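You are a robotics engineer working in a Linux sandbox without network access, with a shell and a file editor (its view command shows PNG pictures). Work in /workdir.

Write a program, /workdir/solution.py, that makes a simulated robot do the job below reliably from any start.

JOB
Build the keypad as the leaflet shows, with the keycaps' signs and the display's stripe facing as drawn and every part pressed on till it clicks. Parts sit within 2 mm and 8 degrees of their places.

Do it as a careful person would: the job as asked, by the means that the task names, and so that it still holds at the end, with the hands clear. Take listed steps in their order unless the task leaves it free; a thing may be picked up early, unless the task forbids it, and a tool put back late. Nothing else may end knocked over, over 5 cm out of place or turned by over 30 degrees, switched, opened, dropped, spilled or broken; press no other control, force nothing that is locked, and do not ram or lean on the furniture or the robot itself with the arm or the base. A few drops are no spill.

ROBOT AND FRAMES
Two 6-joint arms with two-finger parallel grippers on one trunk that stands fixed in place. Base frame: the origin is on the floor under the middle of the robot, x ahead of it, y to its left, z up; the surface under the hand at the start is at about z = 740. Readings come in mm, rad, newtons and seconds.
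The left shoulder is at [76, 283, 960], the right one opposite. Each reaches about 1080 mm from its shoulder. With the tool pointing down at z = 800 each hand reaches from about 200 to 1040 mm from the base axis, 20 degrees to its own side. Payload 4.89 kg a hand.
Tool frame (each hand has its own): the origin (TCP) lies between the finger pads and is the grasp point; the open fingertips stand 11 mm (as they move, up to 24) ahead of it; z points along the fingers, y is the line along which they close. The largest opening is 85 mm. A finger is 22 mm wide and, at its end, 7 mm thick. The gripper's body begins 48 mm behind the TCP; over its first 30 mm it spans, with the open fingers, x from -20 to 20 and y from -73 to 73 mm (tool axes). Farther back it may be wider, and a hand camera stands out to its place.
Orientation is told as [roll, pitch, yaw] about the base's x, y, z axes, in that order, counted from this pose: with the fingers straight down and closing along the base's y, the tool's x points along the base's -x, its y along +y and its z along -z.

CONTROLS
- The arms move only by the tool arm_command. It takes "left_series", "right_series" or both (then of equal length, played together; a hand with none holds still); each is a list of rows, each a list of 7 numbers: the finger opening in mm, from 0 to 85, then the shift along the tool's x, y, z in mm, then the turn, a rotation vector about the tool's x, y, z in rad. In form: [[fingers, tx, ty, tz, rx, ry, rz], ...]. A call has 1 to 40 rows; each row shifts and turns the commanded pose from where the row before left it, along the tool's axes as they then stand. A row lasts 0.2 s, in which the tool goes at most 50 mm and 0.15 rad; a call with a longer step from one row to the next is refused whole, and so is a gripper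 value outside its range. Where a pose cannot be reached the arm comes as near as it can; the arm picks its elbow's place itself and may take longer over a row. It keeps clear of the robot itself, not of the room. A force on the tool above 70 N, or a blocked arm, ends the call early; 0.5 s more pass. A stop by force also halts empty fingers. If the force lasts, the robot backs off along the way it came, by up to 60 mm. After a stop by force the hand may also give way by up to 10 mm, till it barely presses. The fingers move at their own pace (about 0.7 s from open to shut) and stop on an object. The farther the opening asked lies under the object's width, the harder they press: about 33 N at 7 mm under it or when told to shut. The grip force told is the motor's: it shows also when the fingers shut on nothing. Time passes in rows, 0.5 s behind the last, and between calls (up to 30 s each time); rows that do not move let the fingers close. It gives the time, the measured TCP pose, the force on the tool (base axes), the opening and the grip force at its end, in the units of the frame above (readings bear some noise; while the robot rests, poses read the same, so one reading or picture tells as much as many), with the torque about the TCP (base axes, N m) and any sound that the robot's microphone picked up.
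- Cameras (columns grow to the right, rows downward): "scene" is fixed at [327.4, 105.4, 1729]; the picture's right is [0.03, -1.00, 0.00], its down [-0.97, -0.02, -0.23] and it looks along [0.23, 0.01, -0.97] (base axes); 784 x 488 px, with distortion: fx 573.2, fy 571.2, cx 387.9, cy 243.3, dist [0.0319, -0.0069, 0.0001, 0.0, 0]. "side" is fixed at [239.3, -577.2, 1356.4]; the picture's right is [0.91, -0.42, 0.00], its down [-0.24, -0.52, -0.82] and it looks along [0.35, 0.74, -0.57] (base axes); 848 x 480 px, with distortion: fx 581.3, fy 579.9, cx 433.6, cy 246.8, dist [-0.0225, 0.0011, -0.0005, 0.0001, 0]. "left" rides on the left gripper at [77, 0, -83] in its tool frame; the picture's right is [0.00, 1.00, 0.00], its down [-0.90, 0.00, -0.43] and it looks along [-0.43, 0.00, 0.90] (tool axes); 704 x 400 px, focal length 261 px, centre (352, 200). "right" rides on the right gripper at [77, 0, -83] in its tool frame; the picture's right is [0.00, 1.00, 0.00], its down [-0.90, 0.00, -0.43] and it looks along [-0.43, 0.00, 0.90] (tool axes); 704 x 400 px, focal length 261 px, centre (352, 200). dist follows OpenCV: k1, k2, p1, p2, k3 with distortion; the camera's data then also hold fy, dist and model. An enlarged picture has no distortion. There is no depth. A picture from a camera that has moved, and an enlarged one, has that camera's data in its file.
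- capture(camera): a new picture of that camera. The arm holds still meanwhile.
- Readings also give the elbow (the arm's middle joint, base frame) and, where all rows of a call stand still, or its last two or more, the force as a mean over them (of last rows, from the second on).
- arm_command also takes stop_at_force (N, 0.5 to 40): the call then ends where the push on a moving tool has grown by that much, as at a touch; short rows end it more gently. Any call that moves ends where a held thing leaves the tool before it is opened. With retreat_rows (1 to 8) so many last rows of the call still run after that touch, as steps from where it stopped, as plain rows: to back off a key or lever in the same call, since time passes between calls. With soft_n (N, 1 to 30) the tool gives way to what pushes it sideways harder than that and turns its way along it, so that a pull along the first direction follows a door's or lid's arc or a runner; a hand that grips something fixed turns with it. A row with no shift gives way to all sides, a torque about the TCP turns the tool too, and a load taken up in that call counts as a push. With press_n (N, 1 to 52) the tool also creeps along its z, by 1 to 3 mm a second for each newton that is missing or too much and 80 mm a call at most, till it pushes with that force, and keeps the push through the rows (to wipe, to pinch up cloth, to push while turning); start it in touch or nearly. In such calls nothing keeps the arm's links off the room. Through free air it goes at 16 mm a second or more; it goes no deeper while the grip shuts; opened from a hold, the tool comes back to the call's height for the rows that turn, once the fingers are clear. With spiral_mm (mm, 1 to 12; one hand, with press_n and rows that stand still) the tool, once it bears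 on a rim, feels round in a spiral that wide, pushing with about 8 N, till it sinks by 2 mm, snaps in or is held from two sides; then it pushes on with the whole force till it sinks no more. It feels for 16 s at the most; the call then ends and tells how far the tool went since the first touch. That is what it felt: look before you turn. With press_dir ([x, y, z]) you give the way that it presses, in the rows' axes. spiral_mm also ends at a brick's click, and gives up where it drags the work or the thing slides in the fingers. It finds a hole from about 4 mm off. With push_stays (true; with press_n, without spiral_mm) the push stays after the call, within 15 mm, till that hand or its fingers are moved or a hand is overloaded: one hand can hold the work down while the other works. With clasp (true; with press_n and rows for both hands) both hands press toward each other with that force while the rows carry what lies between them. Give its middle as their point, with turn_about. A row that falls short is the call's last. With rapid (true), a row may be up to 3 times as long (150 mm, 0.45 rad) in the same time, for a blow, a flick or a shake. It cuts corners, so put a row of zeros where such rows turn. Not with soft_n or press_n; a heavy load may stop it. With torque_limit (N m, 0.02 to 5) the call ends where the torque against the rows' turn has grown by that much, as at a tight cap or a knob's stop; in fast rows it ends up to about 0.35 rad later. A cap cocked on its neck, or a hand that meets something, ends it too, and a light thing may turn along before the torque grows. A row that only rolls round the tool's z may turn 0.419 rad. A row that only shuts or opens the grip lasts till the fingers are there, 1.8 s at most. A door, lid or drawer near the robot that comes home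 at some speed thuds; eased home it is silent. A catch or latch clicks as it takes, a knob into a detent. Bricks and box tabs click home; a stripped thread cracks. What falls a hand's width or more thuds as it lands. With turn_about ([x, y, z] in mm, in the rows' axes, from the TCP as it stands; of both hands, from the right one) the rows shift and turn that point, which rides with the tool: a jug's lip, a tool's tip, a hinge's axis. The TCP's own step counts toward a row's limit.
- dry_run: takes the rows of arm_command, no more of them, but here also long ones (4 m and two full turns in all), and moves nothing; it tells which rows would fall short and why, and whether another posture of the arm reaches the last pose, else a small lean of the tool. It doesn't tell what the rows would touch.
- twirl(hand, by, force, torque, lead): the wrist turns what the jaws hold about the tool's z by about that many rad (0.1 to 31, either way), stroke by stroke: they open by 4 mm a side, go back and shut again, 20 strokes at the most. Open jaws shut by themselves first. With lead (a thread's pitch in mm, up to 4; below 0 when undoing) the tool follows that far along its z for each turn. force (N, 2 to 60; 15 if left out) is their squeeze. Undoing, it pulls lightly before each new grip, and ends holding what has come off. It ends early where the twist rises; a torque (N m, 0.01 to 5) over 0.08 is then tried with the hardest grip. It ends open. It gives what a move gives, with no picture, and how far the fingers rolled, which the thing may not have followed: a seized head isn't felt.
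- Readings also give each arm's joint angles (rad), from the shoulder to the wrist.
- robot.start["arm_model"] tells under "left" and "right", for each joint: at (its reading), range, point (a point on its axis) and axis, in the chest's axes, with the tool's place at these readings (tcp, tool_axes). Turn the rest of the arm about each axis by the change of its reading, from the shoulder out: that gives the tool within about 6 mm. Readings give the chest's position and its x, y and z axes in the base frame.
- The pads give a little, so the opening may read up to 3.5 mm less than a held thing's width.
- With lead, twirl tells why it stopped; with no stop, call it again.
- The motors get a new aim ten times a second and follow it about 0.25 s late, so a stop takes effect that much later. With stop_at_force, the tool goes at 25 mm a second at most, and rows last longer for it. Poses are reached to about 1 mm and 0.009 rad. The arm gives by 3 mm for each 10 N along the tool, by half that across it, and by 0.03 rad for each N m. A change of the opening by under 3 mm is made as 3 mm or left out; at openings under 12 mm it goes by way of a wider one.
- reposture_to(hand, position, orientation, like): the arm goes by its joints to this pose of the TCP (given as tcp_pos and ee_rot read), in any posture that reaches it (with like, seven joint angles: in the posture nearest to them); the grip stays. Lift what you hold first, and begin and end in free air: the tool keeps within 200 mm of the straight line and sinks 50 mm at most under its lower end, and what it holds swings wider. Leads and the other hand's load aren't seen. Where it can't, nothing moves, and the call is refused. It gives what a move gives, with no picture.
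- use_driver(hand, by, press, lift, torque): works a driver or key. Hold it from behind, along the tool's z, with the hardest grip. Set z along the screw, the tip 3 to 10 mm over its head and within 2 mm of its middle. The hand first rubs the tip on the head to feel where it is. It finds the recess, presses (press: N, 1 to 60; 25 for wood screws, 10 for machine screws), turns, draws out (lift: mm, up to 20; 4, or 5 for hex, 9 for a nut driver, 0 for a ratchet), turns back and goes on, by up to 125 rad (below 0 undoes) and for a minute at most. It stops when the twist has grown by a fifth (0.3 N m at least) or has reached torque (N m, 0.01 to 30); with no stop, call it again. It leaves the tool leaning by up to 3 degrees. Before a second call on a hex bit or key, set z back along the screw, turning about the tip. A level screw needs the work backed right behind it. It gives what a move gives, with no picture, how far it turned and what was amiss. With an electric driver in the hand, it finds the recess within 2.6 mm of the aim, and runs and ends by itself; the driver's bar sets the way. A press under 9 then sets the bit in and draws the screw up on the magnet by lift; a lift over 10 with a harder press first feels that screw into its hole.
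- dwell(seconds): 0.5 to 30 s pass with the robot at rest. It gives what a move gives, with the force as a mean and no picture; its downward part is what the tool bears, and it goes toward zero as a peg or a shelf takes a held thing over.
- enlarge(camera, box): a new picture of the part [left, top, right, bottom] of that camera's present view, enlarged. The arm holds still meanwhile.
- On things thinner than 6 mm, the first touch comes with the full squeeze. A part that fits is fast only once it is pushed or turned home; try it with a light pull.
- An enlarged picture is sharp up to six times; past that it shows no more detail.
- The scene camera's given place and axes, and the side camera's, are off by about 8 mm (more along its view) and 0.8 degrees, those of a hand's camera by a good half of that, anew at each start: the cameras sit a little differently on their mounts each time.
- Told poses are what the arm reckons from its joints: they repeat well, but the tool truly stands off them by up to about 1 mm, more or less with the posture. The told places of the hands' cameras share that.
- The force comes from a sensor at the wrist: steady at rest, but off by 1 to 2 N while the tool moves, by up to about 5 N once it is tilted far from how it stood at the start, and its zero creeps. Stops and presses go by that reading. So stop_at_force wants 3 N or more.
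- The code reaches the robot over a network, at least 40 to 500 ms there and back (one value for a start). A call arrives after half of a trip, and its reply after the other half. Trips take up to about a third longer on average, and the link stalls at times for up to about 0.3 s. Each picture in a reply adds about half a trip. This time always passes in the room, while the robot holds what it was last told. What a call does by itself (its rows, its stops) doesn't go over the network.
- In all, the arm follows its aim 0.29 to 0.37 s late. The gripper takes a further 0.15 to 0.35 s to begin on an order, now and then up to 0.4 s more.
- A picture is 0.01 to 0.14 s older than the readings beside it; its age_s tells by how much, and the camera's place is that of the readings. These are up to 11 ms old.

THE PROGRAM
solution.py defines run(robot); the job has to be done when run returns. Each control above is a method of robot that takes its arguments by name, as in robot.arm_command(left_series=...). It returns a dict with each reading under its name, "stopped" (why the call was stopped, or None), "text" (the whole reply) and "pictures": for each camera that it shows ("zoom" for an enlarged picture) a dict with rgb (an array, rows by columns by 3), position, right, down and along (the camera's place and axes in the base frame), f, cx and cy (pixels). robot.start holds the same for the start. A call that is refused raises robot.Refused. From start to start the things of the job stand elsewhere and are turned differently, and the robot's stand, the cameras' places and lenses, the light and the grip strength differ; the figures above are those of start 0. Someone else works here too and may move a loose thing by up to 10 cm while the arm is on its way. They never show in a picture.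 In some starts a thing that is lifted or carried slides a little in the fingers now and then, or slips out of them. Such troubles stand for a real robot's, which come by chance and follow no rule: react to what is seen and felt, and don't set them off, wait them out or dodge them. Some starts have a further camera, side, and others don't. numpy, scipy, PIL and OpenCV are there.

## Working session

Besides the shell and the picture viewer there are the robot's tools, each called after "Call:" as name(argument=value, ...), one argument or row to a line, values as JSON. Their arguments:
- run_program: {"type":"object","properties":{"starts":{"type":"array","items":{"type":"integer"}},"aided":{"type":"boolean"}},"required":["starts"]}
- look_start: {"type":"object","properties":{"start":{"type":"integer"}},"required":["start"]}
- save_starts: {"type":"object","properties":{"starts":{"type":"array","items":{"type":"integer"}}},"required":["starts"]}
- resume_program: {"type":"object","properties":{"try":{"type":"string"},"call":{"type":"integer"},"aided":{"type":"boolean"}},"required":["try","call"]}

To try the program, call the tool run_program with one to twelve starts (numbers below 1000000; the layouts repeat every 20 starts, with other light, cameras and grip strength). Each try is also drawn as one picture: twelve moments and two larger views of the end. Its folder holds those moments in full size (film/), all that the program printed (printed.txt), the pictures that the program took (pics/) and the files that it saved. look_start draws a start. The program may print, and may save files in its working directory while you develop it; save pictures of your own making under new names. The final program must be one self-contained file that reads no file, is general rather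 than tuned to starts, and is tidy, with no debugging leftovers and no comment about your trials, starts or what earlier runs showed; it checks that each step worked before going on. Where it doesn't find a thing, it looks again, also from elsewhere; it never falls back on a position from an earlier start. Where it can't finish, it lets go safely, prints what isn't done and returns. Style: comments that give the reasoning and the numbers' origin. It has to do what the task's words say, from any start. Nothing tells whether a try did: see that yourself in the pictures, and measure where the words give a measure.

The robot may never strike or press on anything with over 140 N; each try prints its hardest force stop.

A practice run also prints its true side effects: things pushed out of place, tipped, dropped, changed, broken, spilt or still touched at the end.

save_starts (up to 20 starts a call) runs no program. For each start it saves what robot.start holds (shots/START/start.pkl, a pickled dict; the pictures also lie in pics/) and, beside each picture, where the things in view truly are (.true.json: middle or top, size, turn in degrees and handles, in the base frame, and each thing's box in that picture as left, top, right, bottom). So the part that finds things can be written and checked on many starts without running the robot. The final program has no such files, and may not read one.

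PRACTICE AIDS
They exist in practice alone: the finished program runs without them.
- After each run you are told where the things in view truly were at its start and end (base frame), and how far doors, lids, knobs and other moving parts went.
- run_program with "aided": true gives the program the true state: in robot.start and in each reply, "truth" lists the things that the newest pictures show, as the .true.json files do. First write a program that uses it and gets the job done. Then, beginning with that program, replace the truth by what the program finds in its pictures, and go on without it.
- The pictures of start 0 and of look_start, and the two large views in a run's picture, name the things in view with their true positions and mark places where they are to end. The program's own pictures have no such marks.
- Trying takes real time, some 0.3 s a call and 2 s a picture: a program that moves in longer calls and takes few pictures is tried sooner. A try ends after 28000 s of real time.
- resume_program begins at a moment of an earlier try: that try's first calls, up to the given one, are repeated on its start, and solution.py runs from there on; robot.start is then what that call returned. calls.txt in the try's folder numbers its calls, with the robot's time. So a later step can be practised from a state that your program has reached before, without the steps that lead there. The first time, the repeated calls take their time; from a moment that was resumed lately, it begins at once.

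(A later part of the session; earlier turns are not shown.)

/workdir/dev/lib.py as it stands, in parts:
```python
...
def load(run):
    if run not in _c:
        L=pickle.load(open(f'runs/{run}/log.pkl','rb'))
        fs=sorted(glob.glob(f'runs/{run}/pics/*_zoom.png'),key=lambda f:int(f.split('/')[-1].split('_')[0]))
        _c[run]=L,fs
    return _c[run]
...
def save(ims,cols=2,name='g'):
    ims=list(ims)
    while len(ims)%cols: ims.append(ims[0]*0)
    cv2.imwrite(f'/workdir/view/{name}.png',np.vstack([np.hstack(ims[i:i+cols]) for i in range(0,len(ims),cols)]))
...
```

```bash
cd /workdir && sed -n 1040,1670p solution.py | head -c 29000
```

```text
        return 0.3 * twist + 100 * (twist > 2.9) + 2 * max(0, 15 - (self.leaflet_foot(y) + 35 - x))

    # ------------------------------------------------------------ looking round

    def survey(self):
        """From 316 mm up, two pictures a hand cover the table as far as the arms reach.

        Each further survey is taken from a little elsewhere.
        """
        if self.active:
            self.park(self.active)
        self.active, views = None, []
        ahead, aside = next(self.standpoints)
        for x in (680, 420):
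            for hand in self.hands:
                hand.move(pose((x + ahead, aside * hand.sign, TABLE_Z + 316)), opening=85)
                views.append(hand.enlarge(OVER_FINGERS))
        self.leaflet = find_leaflet(views)
        return views

    def look_down(self, hand, at, yaw=0.0):
        """A view that reaches 130 mm and more to all sides of a point."""
        self.rise(hand)
        hand.move(pose((min(at[0], self.leaflet_foot(at[1])), at[1], TABLE_Z + 210), yaw), opening=85)
        return hand.enlarge(OVER_FINGERS)

    def note(self, view):
        """Bring the list of loose parts up to date with a view.

        Parts that touch can't be named, so one stays listed until its place is seen to be bare.
        """
        seen, rims = sightings(view), patches(view)[0]

        def stale(old):
            place = np.r_[old.at, TABLE_Z + 7]
            bare = all(cv2.pointPolygonTest(rim, view.project(place).tolist(), False) < 0 for rim in rims)
            in_sight = view.shows(view.project(circle(70) + place)).all()
            return (bare and in_sight) or any(apart(old.at, new.at) < 20 for new in seen)

        listed = [old for old in self.loose if not stale(old)] + seen
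        # No part's middle gets within 7 mm of the case, but a shaded wall can look like one.
        self.loose = [each for each in listed if self.case_clearance(each.at) > 5]

    def listed(self, kind):
        return [each for each in self.loose if each.kind is kind]

    def look_close(self, hand, at, opening):
        """A view from just over a loose part, which also brings the list up to date."""
        hand.move(pose((*at, TABLE_Z + 68)), opening=opening)
        view = hand.look((*at, hand.plate_z - CASE_HEIGHT), 2.2)
        self.note(view)
        return view

    def relist(self, kind):
        """Survey anew for a kind of part. From that far it may get a wrong name, so if need be
        look closely at the others, first at those whose name is listed most often."""
        for view in self.survey():
            self.note(view)
        for other in sorted(self.loose, key=lambda each: -len(self.listed(each.kind))):
            if not self.listed(kind) and other.at[0] > TABLE_EDGE:
                self.look_close(self.use(self.hand_for(other.at)), other.at, kind.opening)

    def measure_case(self, view, guesses, doubt=LEVEL):
        """The case's pose near the guess where its edges fit best, or None if too few of them fit."""
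        best, least, covered = None, 0.7, view.hidden
        for guess in guesses:
            view.hidden = covered.copy()
            for step in self.done:
                view.hide(step.kind.body(guess @ step.seat))
            frame, share = fit([view], CASE, guess, doubt, 2.5)
            if share > least and len(outline(view, CASE, frame)[0]) > 25:  # 25 pieces: about one side
                best, least = frame, share
        view.hidden = covered
        return best

    def search_case(self, view, near, radius):
        """Look for the case within radius of a point. Gives its pose, or None."""
        # A built-up case is nearly the same after half a turn, but a push doesn't turn it that far.
        yaws = full_circle(math.radians(3))
        if self.case is not None:
            yaws = yaw_of(self.case) + np.radians(np.arange(-75, 76, 3))
        middle = np.r_[near[:2], view.hand.plate_z]
        overhead = Overhead(view, middle, radius + 110)
        guess = search(overhead, CASE, [pose(middle, yaw) for yaw in yaws], radius)
        if view.hand.calibrated:  # the search goes in steps of 4 to 6 mm, more than a fit reaches
            aside = itertools.product((0, -3.5, 3.5), repeat=2)
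            return self.measure_case(view, [shifted(guess, x, y) for x, y in aside])
        guess = search(view, CASE, [nudged(guess, (0, 0, z, 0, 0, turn)) for z in range(-12, 13, 4)
                                    for turn in np.linspace(-0.04, 0.04, 5)], 12)
        return self.measure_case(view, [guess], (5, 5, 10, 0.03, 0.03, 0.1))

    def keep_case(self, hand, frame):
        self.case, self.case_lost = pose(np.r_[frame[:2, 3], hand.plate_z], yaw_of(frame)), False

    def follow_case(self, view):
        """Bring the case's pose up to date. False if the view doesn't show it about where it was."""
        frame = self.measure_case(view, [self.case])
        if frame is not None:
            self.keep_case(view.hand, frame)
        return frame is not None

    def find_case(self, views):
        """Try the large patches of a survey for the case, which with its walls covers 20000 mm^2."""
        large = sorted(large_patches(views), key=lambda patch: abs(math.prod(patch[3]) - 20000))
        for view, _, middle, _ in large:
            frame = self.search_case(view, middle, 70)
            if frame is not None:
                self.keep_case(view.hand, frame)
                return True
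        return False

    def refind_case(self, hand):
        """Look for the case from higher up, where a push of 100 mm to any side is still in the picture."""
        self.rise(hand)
        x, y, z = self.case[:3, 3]
        for height, yaw in ((170, 0), (290, 0), (220, 0.8), (220, -0.8)):
            hand.move(pose((min(x + 30, self.leaflet_foot(y) - 40), y, z + height), yaw))
            frame = self.search_case(hand.look((x, y, z), 1.3), (x, y), height - 30)
            if frame is not None:
                self.keep_case(hand, frame)
                return
        raise Trouble("the case is no longer to be found")

    # ------------------------------------------------------------ calibrating a hand's camera

    def fit_mount(self, hand):
        """Find the camera's place on the hand, all but its height, from four views of the case.

        With the hand turned between the views, an error in that place moves the case about.
        """
        sights = []
        for yaw, offset, zoom in ((0, (25, 0, 130), 1.7), (-1.1, (20, 25, 75), 1.5),
                                  (0, (0, -30, 50), 1.5), (1.1, (20, 0, 75), 1.5)):
            top = self.case[:3, 3]
            hand.move(pose(top, yaw) @ pose(offset), opening=85)
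            view = hand.look(top, zoom)
            frame = self.search_case(view, top, 110)
            if frame is None:
                self.refind_case(hand)
                return False
            self.keep_case(hand, frame)
            if apart(top, frame[:2, 3]) > 25:  # more than the camera's error: it has been pushed
                return False
            sights.append(Edges(view, CASE, frame, 2.0))
        told = hand.mount

        def misses(values):
            hand.mount = nudged(told, values[:6])
            return [edges.misses(nudged(self.case, (*values[6:8], 0, 0, 0, values[8]))) for edges in sights]

        values = np.zeros(9)
        for loss in ("linear", "cauchy"):
            values = least_squares(lambda trial: np.concatenate(misses(trial)), values, x_scale="jac",
                                   loss=loss, f_scale=0.3).x
        if max(np.median(abs(each)) for each in misses(values)) > 0.7:  # pixels: three times an edge's noise
            hand.mount = told
            return False
        self.case = nudged(self.case, (*values[6:8], 0, 0, 0, values[8]))
        return True

    def feel_plate(self, hand):
        """Touch the bare strip between the keys and the slot, which fixes the camera's height."""
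        above = pose(apply(self.case, (0, 10.5, 30)), wrap(yaw_of(self.case), math.pi))
        hand.move(above, opening=0)
        touched = not hand.move(shifted(above, z=-42), step=1.5, stop_at_force=4)
        felt = hand.at[2]
        hand.move(above)
        frame = self.measure_case(hand.look(self.case[:3, 3], 1.4), [self.case])
        if not touched or frame is None or apart(frame[:2, 3], self.case[:2, 3]) > 2:
            self.refind_case(hand)  # the case has been pushed, so the touch may have been elsewhere
            return False
        hand.mount = shifted(hand.mount, z=felt - hand.plate_z)
        hand.plate_z = self.case[2, 3] = felt
        return True

    def calibrate(self, hand):
        self.use(hand)
        hand.calibrated = any(self.fit_mount(hand) for _ in range(4))
        if not (hand.calibrated and any(self.feel_plate(hand) for _ in range(3))):
            raise Trouble(f"the {hand.side} hand's camera couldn't be calibrated on the case")

    # ------------------------------------------------------------ taking a part that stands on the table

    def finger_clearance(self, sighting, grasp):
        """Room between the open fingers and the case, the leaflet or the other loose parts."""
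        half = sighting.kind.opening / 2
        rim = apply(grasp, [(x, y, 0) for x in (-11, 0, 11) for y in (-half - 13, -half, half, half + 13)])
        gaps = [apart(point, other.at) - other.kind.radius
                for point in rim for other in self.loose if other is not sighting]
        return min(gaps + [self.clearance(point) for point in rim])

    def best_seat(self, hand, step, held):
        """Of the turns in which the part looks as drawn, the one that suits the hand best: (cost, seat).

        Among the keys the fingers should close across the rows, which have the wider gap.
        """
        options = []
        for turn in full_circle(step.kind.period or QUARTER):
            seat = step.seat @ pose(yaw=turn)
            target = self.case @ seat @ inverse(held)
            along = abs(math.sin(yaw_of(target) - yaw_of(self.case))) * (step.kind.grip_turn == QUARTER)
            options.append((self.awkwardness(hand, target) + 2 * along, seat))
        return min(options, key=lambda option: option[0])

    def choose_grasp(self, hand, step, sighting, frame):
        """The grasp that suits the hand best, both here and at the part's place."""
        def cost(grasp):
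            return (self.awkwardness(hand, grasp) + self.best_seat(hand, step, inverse(grasp) @ frame)[0]
                    + 0.5 * max(0, 5 - self.finger_clearance(sighting, grasp)))

        return min((frame @ pose((0, 0, step.kind.tip_z), turn) for turn in full_circle(step.kind.grip_turn)),
                   key=cost)

    def take(self, hand, step, near):
        """Measure the part twice, ever closer, and grip it. Gives its pose in the hand, or None."""
        kind, table = step.kind, hand.plate_z - CASE_HEIGHT
        doubt = (3, 3, 0, 0, 0, 0.1 if kind.period else 0)
        wide = self.look_close(hand, near, kind.opening)
        sighting = min(self.listed(kind), key=lambda each: apart(each.at, near), default=None)
        if sighting is None or apart(sighting.at, near) > 25:
            return None
        turned = [pose((*sighting.at, table), yaw) for yaw in np.arange(0, kind.period or 0.1, 0.1)]
        frame, share = fit([wide], kind.shape, search(wide, kind.shape, turned, 6), doubt)
        grasp = self.choose_grasp(hand, step, sighting, frame)
        if share < 0.6 or self.finger_clearance(sighting, grasp) < 0:
            return None
        hand.move(shifted(grasp, z=TRAVEL_Z - grasp[2, 3]))
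        hand.move(shifted(grasp, z=table + 32 - grasp[2, 3]))
        better, share = fit([hand.look(kind.middle(frame), kind.zoom)], kind.shape, frame, doubt, 1.6)
        if share < 0.6 or not hand.settle(better @ inverse(frame) @ grasp, step=5, stop_at_force=8):
            return None
        hand.grip(0)
        if abs(hand.gap - kind.width) > 1.2:
            hand.grip(kind.opening)
            return None
        self.loose.remove(sighting)
        held = inverse(hand.pose) @ better
        held[1, 3] = 0  # the fingers have centred it
        return held

    def fetch(self, step):
        """Take a part for this step with the nearer hand. Gives its pose in that hand."""
        def misses(at):
            return sum(apart(at, place) < 10 for place in failed)

        def order(at):
            return (misses(at) + 1.5 * (at[0] < TABLE_EDGE), self.hand_for(at) is not self.active,
                    apart(at, self.case[:2, 3]))

        near, failed = self.case[:2, 3], []
        for _ in range(5):
            if not self.listed(step.kind):
                self.relist(step.kind)
            near = min((sighting.at for sighting in self.listed(step.kind)), key=order, default=near)
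            if not self.listed(step.kind) or misses(near) > 1:
                break
            hand = self.use(self.hand_for(near))
            held = self.take(hand, step, near)
            if held is not None:
                return held
            failed.append(near)
            self.note(self.look_down(hand, near))  # someone may have moved it
        raise Astray(near, hemmed_in=True)

    def free_spot(self, hand, lean):
        """The nearest pose at table height, leaning sideways so much, with room for part and hand."""
        length = 200 if lean > 0.75 else 0  # a hand that leans far lies low over so much of the table

        def cost(option):
            x, y, side = option
            lane = [(x, y + side * along) for along in range(0, length + 1, 25)]
            gaps = [self.case_clearance(at) - 15 - 100 * self.case_lost for at in lane]
            gaps += [apart(at, other.at) - other.kind.radius for at in lane for other in self.loose]
            gaps += [self.leaflet_foot(at[1]) - x - 15 for at in lane]
            gaps.append(600 - abs(y + 1.7 * side * length))  # keeps the wrist over the table
            return apart((x, y), hand.at) + 20 * max(0, 45 - min(gaps))

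        reachable = itertools.product(range(400, 641, 20), hand.sign * np.arange(0, 361, 20), (-1, 1))
        x, y, side = min(reachable, key=cost)
        return pose((x, y, hand.plate_z - CASE_HEIGHT), side * QUARTER, lean)

    def put_down(self, hand, kind, held):
        """Set the held part on a free spot, as upright as the hand can. Gives where it then lies."""
        spot = self.free_spot(hand, righting(held)[0])
        lowest = np.vstack([kind.body(held), rectangle(22, 22)])  # the part or a fingertip
        hang_now, hang_then = (-(lowest @ frame[2, :3]).min() for frame in (hand.pose, spot))
        height = TRAVEL_Z + max(0, hang_now - 7)
        hand.move(shifted(hand.aim, z=max(0, height - hand.at[2])), step=15)
        # The hand keeps its lean on the way, and changes it only over the free spot.
        leaning = pose(-hand.aim[:3, 3]) @ hand.aim
        hand.move(pose((*spot[:2, 3], height), yaw_of(spot) - hand.yaw) @ leaning, step=25)
        hand.move(shifted(spot, z=hang_then + 25))
        if hand.move(shifted(spot, z=hang_then + 5), step=4, stop_at_force=6):
            hand.touch(10)
        hand.grip(hand.gap + 12)
        self.rise(hand)
        return kind.middle(spot @ held)

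    # ------------------------------------------------------------ getting a dropped part back

    def surroundings(self, loose):
        """The case as built so far, the leaflet and these loose parts."""
        top = rectangle(*CASE_SIZE)
        things = [(("wall",), np.vstack([top - (0, 0, 0.1), top - (0, 0, CASE_HEIGHT)])), (("plate",), top)]
        things += [(("hole",), hole + (0, 0, 0.01)) for hole in HOLES]
        things += [(("steel",), drum(*size, 8) + (*shaft, 0))
                   for shaft in SHAFTS for size in ((13, 2), (6.5, 13))]  # the nut and the shaft
        for step in self.done:
            shape = step.kind.shape
            for paint, corners in zip(shape.paints, shape.solids + shape.marks):
                things.append(((paint,), np.maximum(apply(step.seat, corners), (-math.inf, -math.inf, 0))))
        things = [(paints, apply(self.case, corners)) for paints, corners in things]
        table = self.case[2, 3] - CASE_HEIGHT
        for other in loose:
            bounds = drum(2 * other.kind.radius + 4, other.kind.height, 8) + (*other.at, table)
            things.append((("wood", *other.kind.shape.paints), bounds))
        return Surroundings(things, self.leaflet, table)

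    def lying_at(self, x, y):
        """Where the middle of a part that lies there is likely to be."""
        return x, y, self.case[2, 3] + (11 if self.case_clearance((x, y)) < 0 else 8 - CASE_HEIGHT)

    def hunt(self, kind, near):
        """Yield the places where a part may lie, from ever wider looks.

        The last look doesn't trust the list of loose parts, where it may stand under a wrong name.
        """
        listed = [other for other in self.loose if other.kind is not kind or apart(other.at, near) > 13]
        self.loose = listed
        for wide, known in ((False, listed), (True, listed), (True, [])):
            hand = self.use(self.hand_for(near))
            if wide or self.case_lost or self.case_clearance(near) < 60:
                self.refind_case(hand)
            views = self.survey() if wide else [self.look_down(hand, near, yaw) for yaw in (1.2, -1.2)]
            grid = np.array([[self.lying_at(x, y) for x in range(240, 900, 4)] for y in range(-540, 541, 4)])
            found = [(strength - apart(at, near) / 500 - (at[0] < TABLE_EDGE), at)
                     for strength, at in suspects(kind, views, self.surroundings(known), grid)
                     if wide or apart(at, near) < 220]
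            found.sort(key=lambda each: -each[0])
            for view in views:
                self.note(view)
            yield from (at for _, at in found[:8 if wide else 3])
            yield np.array(self.lying_at(*near))

    def examine(self, step, near):
        """Look at a place from three sides and from above, and fit the part to what lies there."""
        self.searches_left -= 1
        if self.searches_left < 0:
            raise Trouble("the search for it has been given up")
        hand, views = self.use(self.hand_for(near)), []
        stand = (min(near[0], self.leaflet_foot(near[1]) - 50), near[1], TABLE_Z + 62)
        turn = self.dice.uniform(-0.3, 0.3)  # so that a second look isn't the first over again
        for yaw, ahead in ((turn - 2, 0), (turn, 0), (turn + 2, 0), (hand.sign * -QUARTER, 55)):
            hand.move(pose(stand, yaw) @ pose((ahead, 0, 0)), opening=85)
            views.append(hand.look(near, 1.8))
            if self.case_clearance(near) < 30:
                self.follow_case(views[-1])
        around = self.surroundings([other for other in self.loose if apart(other.at, near) > 15])
        ruled_out = {each.kind for each in (step, *self.done)}
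        rivals = [other for other in KINDS if other not in ruled_out]
        seat = self.case @ step.seat
        seats = [seat @ pose((0, 0, z), turn) for z in (0, 2.5) for turn in full_circle(QUARTER)
                 if apart(near, seat[:3, 3]) < step.kind.radius + 5]  # home, or waiting to be pressed
        return identify(step.kind, rivals, views, around, near, self.dice, seats)

    def locate(self, step, near):
        """The pose of a part that is astray.

        The part itself fits by over 0.35 in colour and over 0.6 in outline; other things stay
        under 0.15 in the one or under 0.4 in the other. In deep shade only its colour may tell.
        """
        fallback, least = None, 0.6
        for spot in self.hunt(step.kind, near):
            frame, colour, share = self.examine(step, spot)
            if colour > 0.15 and share > 0.4:
                return frame
            if colour > least:
                fallback, least = frame, colour
        if fallback is None:
            raise Trouble("it is nowhere to be seen")
        return fallback

    def best_of(self, hand, options):
        """The cheapest of some (cost, pose, ...), with more and more left to chance as tries fail."""
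        return min(options, key=lambda option: option[0] + self.awkwardness(hand, option[1])
                   + 2 * self.vain * self.dice.random())

    def dislodge(self, hand, kind, frame, room):
        """Push a part gently toward open ground. Gives where it may then lie."""
        _, start, end = self.best_of(hand, free_pushes(kind, frame, room))
        hand.move(shifted(start, z=max(10, TRAVEL_Z - start[2, 3])), opening=0)
        if hand.move(start, step=4, stop_at_force=5):
            hand.move(end, step=3, stop_at_force=4)  # more would slide the case
        pushed = hand.at - start[:3, 3]
        self.rise(hand)
        return kind.middle(frame) + pushed

    def snatch(self, hand, kind, frame):
        """Grip a part however it lies. Gives its pose in the hand.

        Where no grasp has room, the part is pushed instead. Each third try does the other thing.
        Just before the leaflet the hand fits only side on, and a push would shift the leaflet.
        There the fingers may close across the part's corners, which turns it square to them.
        """
        middle = kind.middle(frame)
        room = self.surroundings(self.loose).room_round(middle)
        grasps = list(free_grasps(kind, frame, closing_poses(kind, frame), room))
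        cornered = depth_outside(self.leaflet, middle) < 50
        if cornered:
            side_on = [pose(middle, yaw) for yaw in (-0.4, 0, 0.4)]
            grasps += [(cost + 9, *rest) for cost, *rest in free_grasps(kind, frame, side_on, room)]
        _, grasp, opening, width, gap = self.best_of(hand, grasps)
        self.vain += 1
        if not cornered and (gap < 0) != (self.vain % 3 == 0):
            raise Astray(self.dislodge(hand, kind, frame, room))
        back = grasp @ pose((0, 0, 25))
        above = shifted(back, z=max(0, TRAVEL_Z + 12 - back[2, 3]))
        hand.move(above, opening=opening)
        unloaded = hand.force[2]
        if hand.move(back, step=5, stop_at_force=8):
            hand.settle(grasp, step=3, stop_at_force=8)
        if norm(hand.at - grasp[:3, 3]) < 2.5:
            hand.grip(0)
            held = inverse(hand.pose) @ frame
            if abs(hand.gap - width) < 3:
                hand.move(shifted(hand.aim, z=8), step=4)
                if unloaded - hand.force[2] < 2:  # if the part is wedged, the case's 6 N come along
                    self.vain = 0
                    return held
                hand.move(shifted(hand.aim, z=-8), step=4)
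            hand.grip(opening)
        hand.move(above)
        raise Astray(middle, hemmed_in=True)

    def recover(self, step, astray):
        """Find a part that is astray.

        True if it has fallen into its own place, False if it stands free on the table. Any other
        way it is picked up and set down better, and is astray once more.
        """
        kind = step.kind
        frame = self.locate(step, astray.near)
        middle = kind.middle(frame)
        self.loose = [other for other in self.loose if apart(other.at, middle) > 13]
        off = inverse(self.case @ step.seat) @ frame
        if frame[2, 2] > 0.98:  # upright within 11 degrees
            if norm(off[:3, 3]) < 3 and abs(wrap(yaw_of(off), kind.period or 0.1)) < 0.15:
                return True
            on_table = frame[2, 3] < self.case[2, 3] - CASE_HEIGHT + 3
            if on_table and self.clearance(middle) > 30 and not astray.hemmed_in:
                self.loose.append(Sighting(kind, middle[:2]))
                self.vain = 0
                return False
        hand = self.use(self.hand_for(middle))
        raise Astray(self.put_down(hand, kind, self.snatch(hand, kind, frame)))

    # ------------------------------------------------------------ mounting a part

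    def in_hand(self, hand, kind, held):
        """The part's pose in the hand, or None if it has slid or turned in the fingers.

        One camera can hardly tell a shift along its view, so the height stays as gripped. The pads
        square a part to about a degree.
        """
        reckoned, doubt = hand.pose @ held, (1.5, 1.5, 0, 0, 0, 0.01 * (kind.period > 0))
        frame, share = fit([hand.look(hand.at, kind.zoom)], kind.shape, reckoned, doubt)
        off = inverse(reckoned) @ frame
        steady = share > 0.6 and norm(off[:3, 3]) < 1.5 and abs(yaw_of(off)) < 0.05
        if steady and abs(hand.gap - kind.width) < 1.5:
            return inverse(hand.pose) @ frame
        print(f"The {kind.name} no longer sits as it was gripped; it will be taken anew.")
        return None

    def over_seat(self, seat, held, height):
        """The upright pose of the hand that has the held part this high over its seat."""
        frame = self.case @ seat @ inverse(held)
        upright = pose(frame[:3, 3], yaw_of(frame))
        return shifted(upright, *(apply(self.case @ seat, (0, 0, height)) - apply(upright, held[:3, 3])))

    def bring(self, hand, step, held):
        """Carry the part to just over its place, and measure it and the case there.

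        Gives the seat and the part's pose in the hand, or None if the part has to be put down.
        """
        def view_of_case(zoom):
            view = hand.look(self.case[:3, 3], zoom)
            view.hide(step.kind.body(hand.pose @ held))
            return view

        for _ in range(3):
            seat = self.best_seat(hand, step, held)[1]
            above = self.over_seat(seat, held, step.entry + 6)
            self.rise(hand)
            hand.move(shifted(above, z=TRAVEL_Z - above[2, 3]), step=25)
            arrived = hand.move(above, step=5, stop_at_force=6)
            held = self.in_hand(hand, step.kind, held)
            if held is None:
                return None
            if arrived and self.follow_case(view_of_case(1.4)):
                return seat, held
            self.rise(hand)
            case = self.search_case(view_of_case(1), self.case[:2, 3], 110)  # someone may have pushed it
            if case is None:
                break
            self.keep_case(hand, case)
        self.case_lost = True
        return None

    def insert(self, hand, step, seat, held):
        """Set the part in and press it. True if it is in its place, if perhaps not yet home.

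        The chamfers lead it in from about 1 mm off. If it stays on the rim, it tries all round.
        """
        home = self.over_seat(seat, held, 0)[2, 3]
        rim = home + 0.7 * step.entry  # a part that has gone in waits 1 to 2 mm over its seat
        clicks = hand.clicks + 1
        for offset in ((0, 0, 0), *circle(2.6, 0, 6)):
            hand.settle(shifted(self.over_seat(seat, held, step.entry + 2), *offset), stop_at_force=6)
            hand.touch(step.entry + 5)
            if hand.at[2] > rim:
                hand.press(clicks, rim - 0.5, force=12)
            if hand.at[2] < rim:
                hand.press(clicks, home - 2)
            if hand.at[2] < rim or hand.clicks >= clicks:
                return True
        self.case_lost = True
        return False

    def place(self, step):
        """Fetch a part and leave it in its place. True if it has clicked there."""
        held = self.fetch(step)
        hand = self.active
        clicks = hand.clicks
        placing = self.bring(hand, step, held)
        if not (placing and self.insert(hand, step, *placing)):
            raise Astray(self.put_down(hand, step.kind, held))
        hand.grip(hand.gap + 3.6)  # about the least that the gripper does; it fits between the caps
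        self.rise(hand)
        return hand.clicks > clicks

    def press_on_top(self, step):
        """Press a part that is in its place with the shut fingertips. True if it is then home.

        One that takes the whole force without a click was home before, unless it stands on a rim.
        """
        hand = self.use(self.hand_for(self.case[:2, 3]))
        self.refind_case(hand)
        top = step.kind.height + step.seat[2, 3] + hand.plate_z
        above = pose((*apply(self.case, step.seat[:3, 3])[:2], TRAVEL_Z))
        clicks = hand.clicks + 1
        hand.move(above, opening=0)
        hand.touch(TRAVEL_Z - top + 3)
        hand.press(clicks, top - 2)
        home = hand.clicks >= clicks or abs(hand.at[2] - top) < 1.8  # half a rim's 3.6 mm
        self.rise(hand)
        return home

    def mount(self, step, astray=None):
        for _ in range(40):  # turning an upside-down part over takes four rounds, freeing a wedged one ten
            try:
                lies_in = astray is not None and self.recover(step, astray)
                if (not lies_in and self.place(step)) or self.press_on_top(step):
                    self.done.append(step)
                    return
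                astray = Astray(apply(self.case, step.seat[:3, 3]))
            except Astray as news:
                astray = news
        raise Troubl
```

View /workdir/runs/046_start402/film.png

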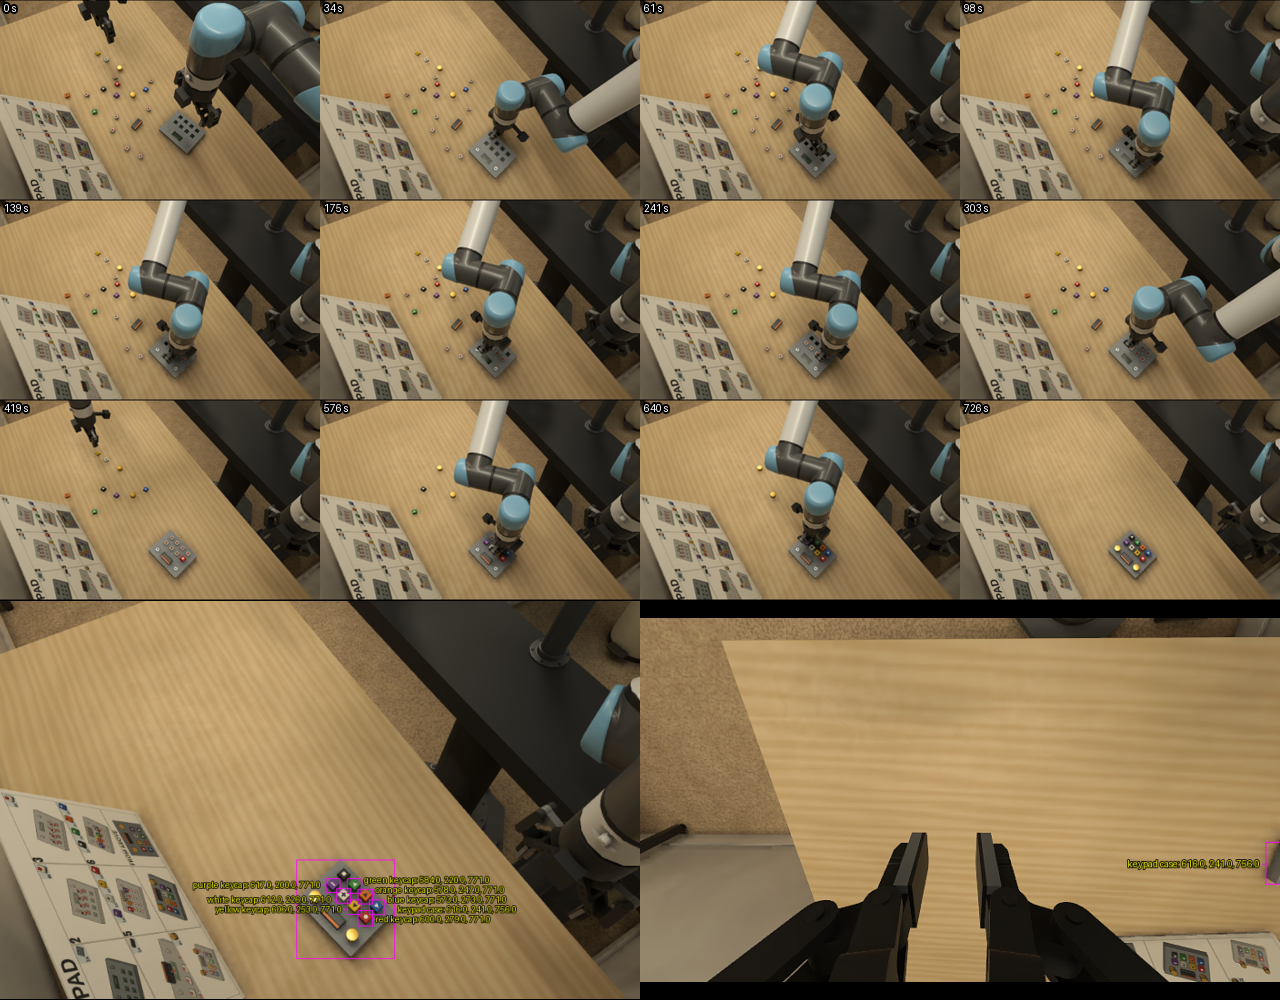

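```bash
cd /workdir && python3 - <<'E'
import glob,json
from PIL import Image,ImageDraw
fs=sorted(glob.glob('runs/046_start402/pics/*_zoom.png'),key=lambda f:int(f.split('/')[-1].split('_')[0]))[:12]
o=Image.new('RGB',(440*4,250*3))
for k,f in enumerate(fs):
    j=json.load(open(f[:-4]+'.json'))
    im=Image.open(f).resize((440,250)); ImageDraw.Draw(im).text((4,4),f.split('/')[-1]+' cam '+str([round(v) for v in j['position']]),fill=(255,0,0))
    o.paste(im,((k%4)*440,(k//4)*250))
o.save('view/g402.png')
E
tail -n 75 solution.py; cmp solution.py runs/046_start400/solution.py && echo same
```

```text
    def mount(self, step, astray=None):
        for _ in range(40):  # turning an upside-down part over takes four rounds, freeing a wedged one ten
            try:
                lies_in = astray is not None and self.recover(step, astray)
                if (not lies_in and self.place(step)) or self.press_on_top(step):
                    self.done.append(step)
                    return
                astray = Astray(apply(self.case, step.seat[:3, 3]))
            except Astray as news:
                astray = news
        raise Trouble("it couldn't be brought home")

    def missing(self, steps):
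        """Those of these steps whose parts show in their places from none of three sides.

        Out of glare, a part's outline fits by 0.7 or more where it sits, by under 0.4 on the bare place.
        """
        hand = self.use(self.hand_for(self.case[:2, 3]))
        self.refind_case(hand)
        doubt = (1, 1, 0, 0, 0, 0)
        for yaw in (0, 1.3, -1.3):
            if steps:
                hand.move(pose(self.case[:3, 3], yaw) @ pose((40, 0, 70)), opening=85)
                view = hand.look(self.case[:3, 3], 1.6)
                self.follow_case(view)
                steps = [step for step in steps
                         if fit([view], step.kind.shape, self.case @ step.seat, doubt)[1] < 0.5]
        return steps

    def build(self, steps):
        for _ in range(3):
            views = self.survey()
            if self.find_case(views):
                break
        else:
            raise Trouble("the case wasn't found")
        for hand in self.hands:
            self.calibrate(hand)
        self.leaflet = find_leaflet(views)  # the same pictures now tell more exactly
        for view in views:
            self.note(view)
        for step in steps:
            self.mount(step)
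        in_sight = steps[len(KEYS):]  # a keycap shows for its switch, and takes it down with it
        for step in self.missing(in_sight):
            self.done.remove(step)
            self.mount(step, Astray(apply(self.case, step.seat[:3, 3])))
        if sum(hand.clicks for hand in self.hands) < len(steps):  # a click went unheard, or a part popped out
            for step in in_sight:
                if not self.press_on_top(step):
                    self.done.remove(step)
                    raise Trouble("it doesn't sit at its height")

    def withdraw(self, hand):
        """Leave on the table whatever the hand still holds, and take the hand out of the way."""
        if hand.holding:
            hand.holding = False  # a slip now is no reason to stop
            self.rise(hand)
            hand.move(pose((*self.free_spot(hand, 0)[:2, 3], TRAVEL_Z), hand.yaw), step=25)
            hand.touch(TRAVEL_Z - TABLE_Z)
            hand.grip(hand.gap + 12)
        self.park(hand)


def run(robot):
    job, steps = Job(robot), plan()
    try:
        job.build(steps)
        print("The keypad is built.")
    except (Trouble, robot.Refused) as trouble:
        left = [step.label for step in steps if step not in job.done]
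        print(f"Not done: {', '.join(left)}. Stopped at the first of these: {trouble}.")
    for hand in job.hands:
        job.withdraw(hand)
same
```

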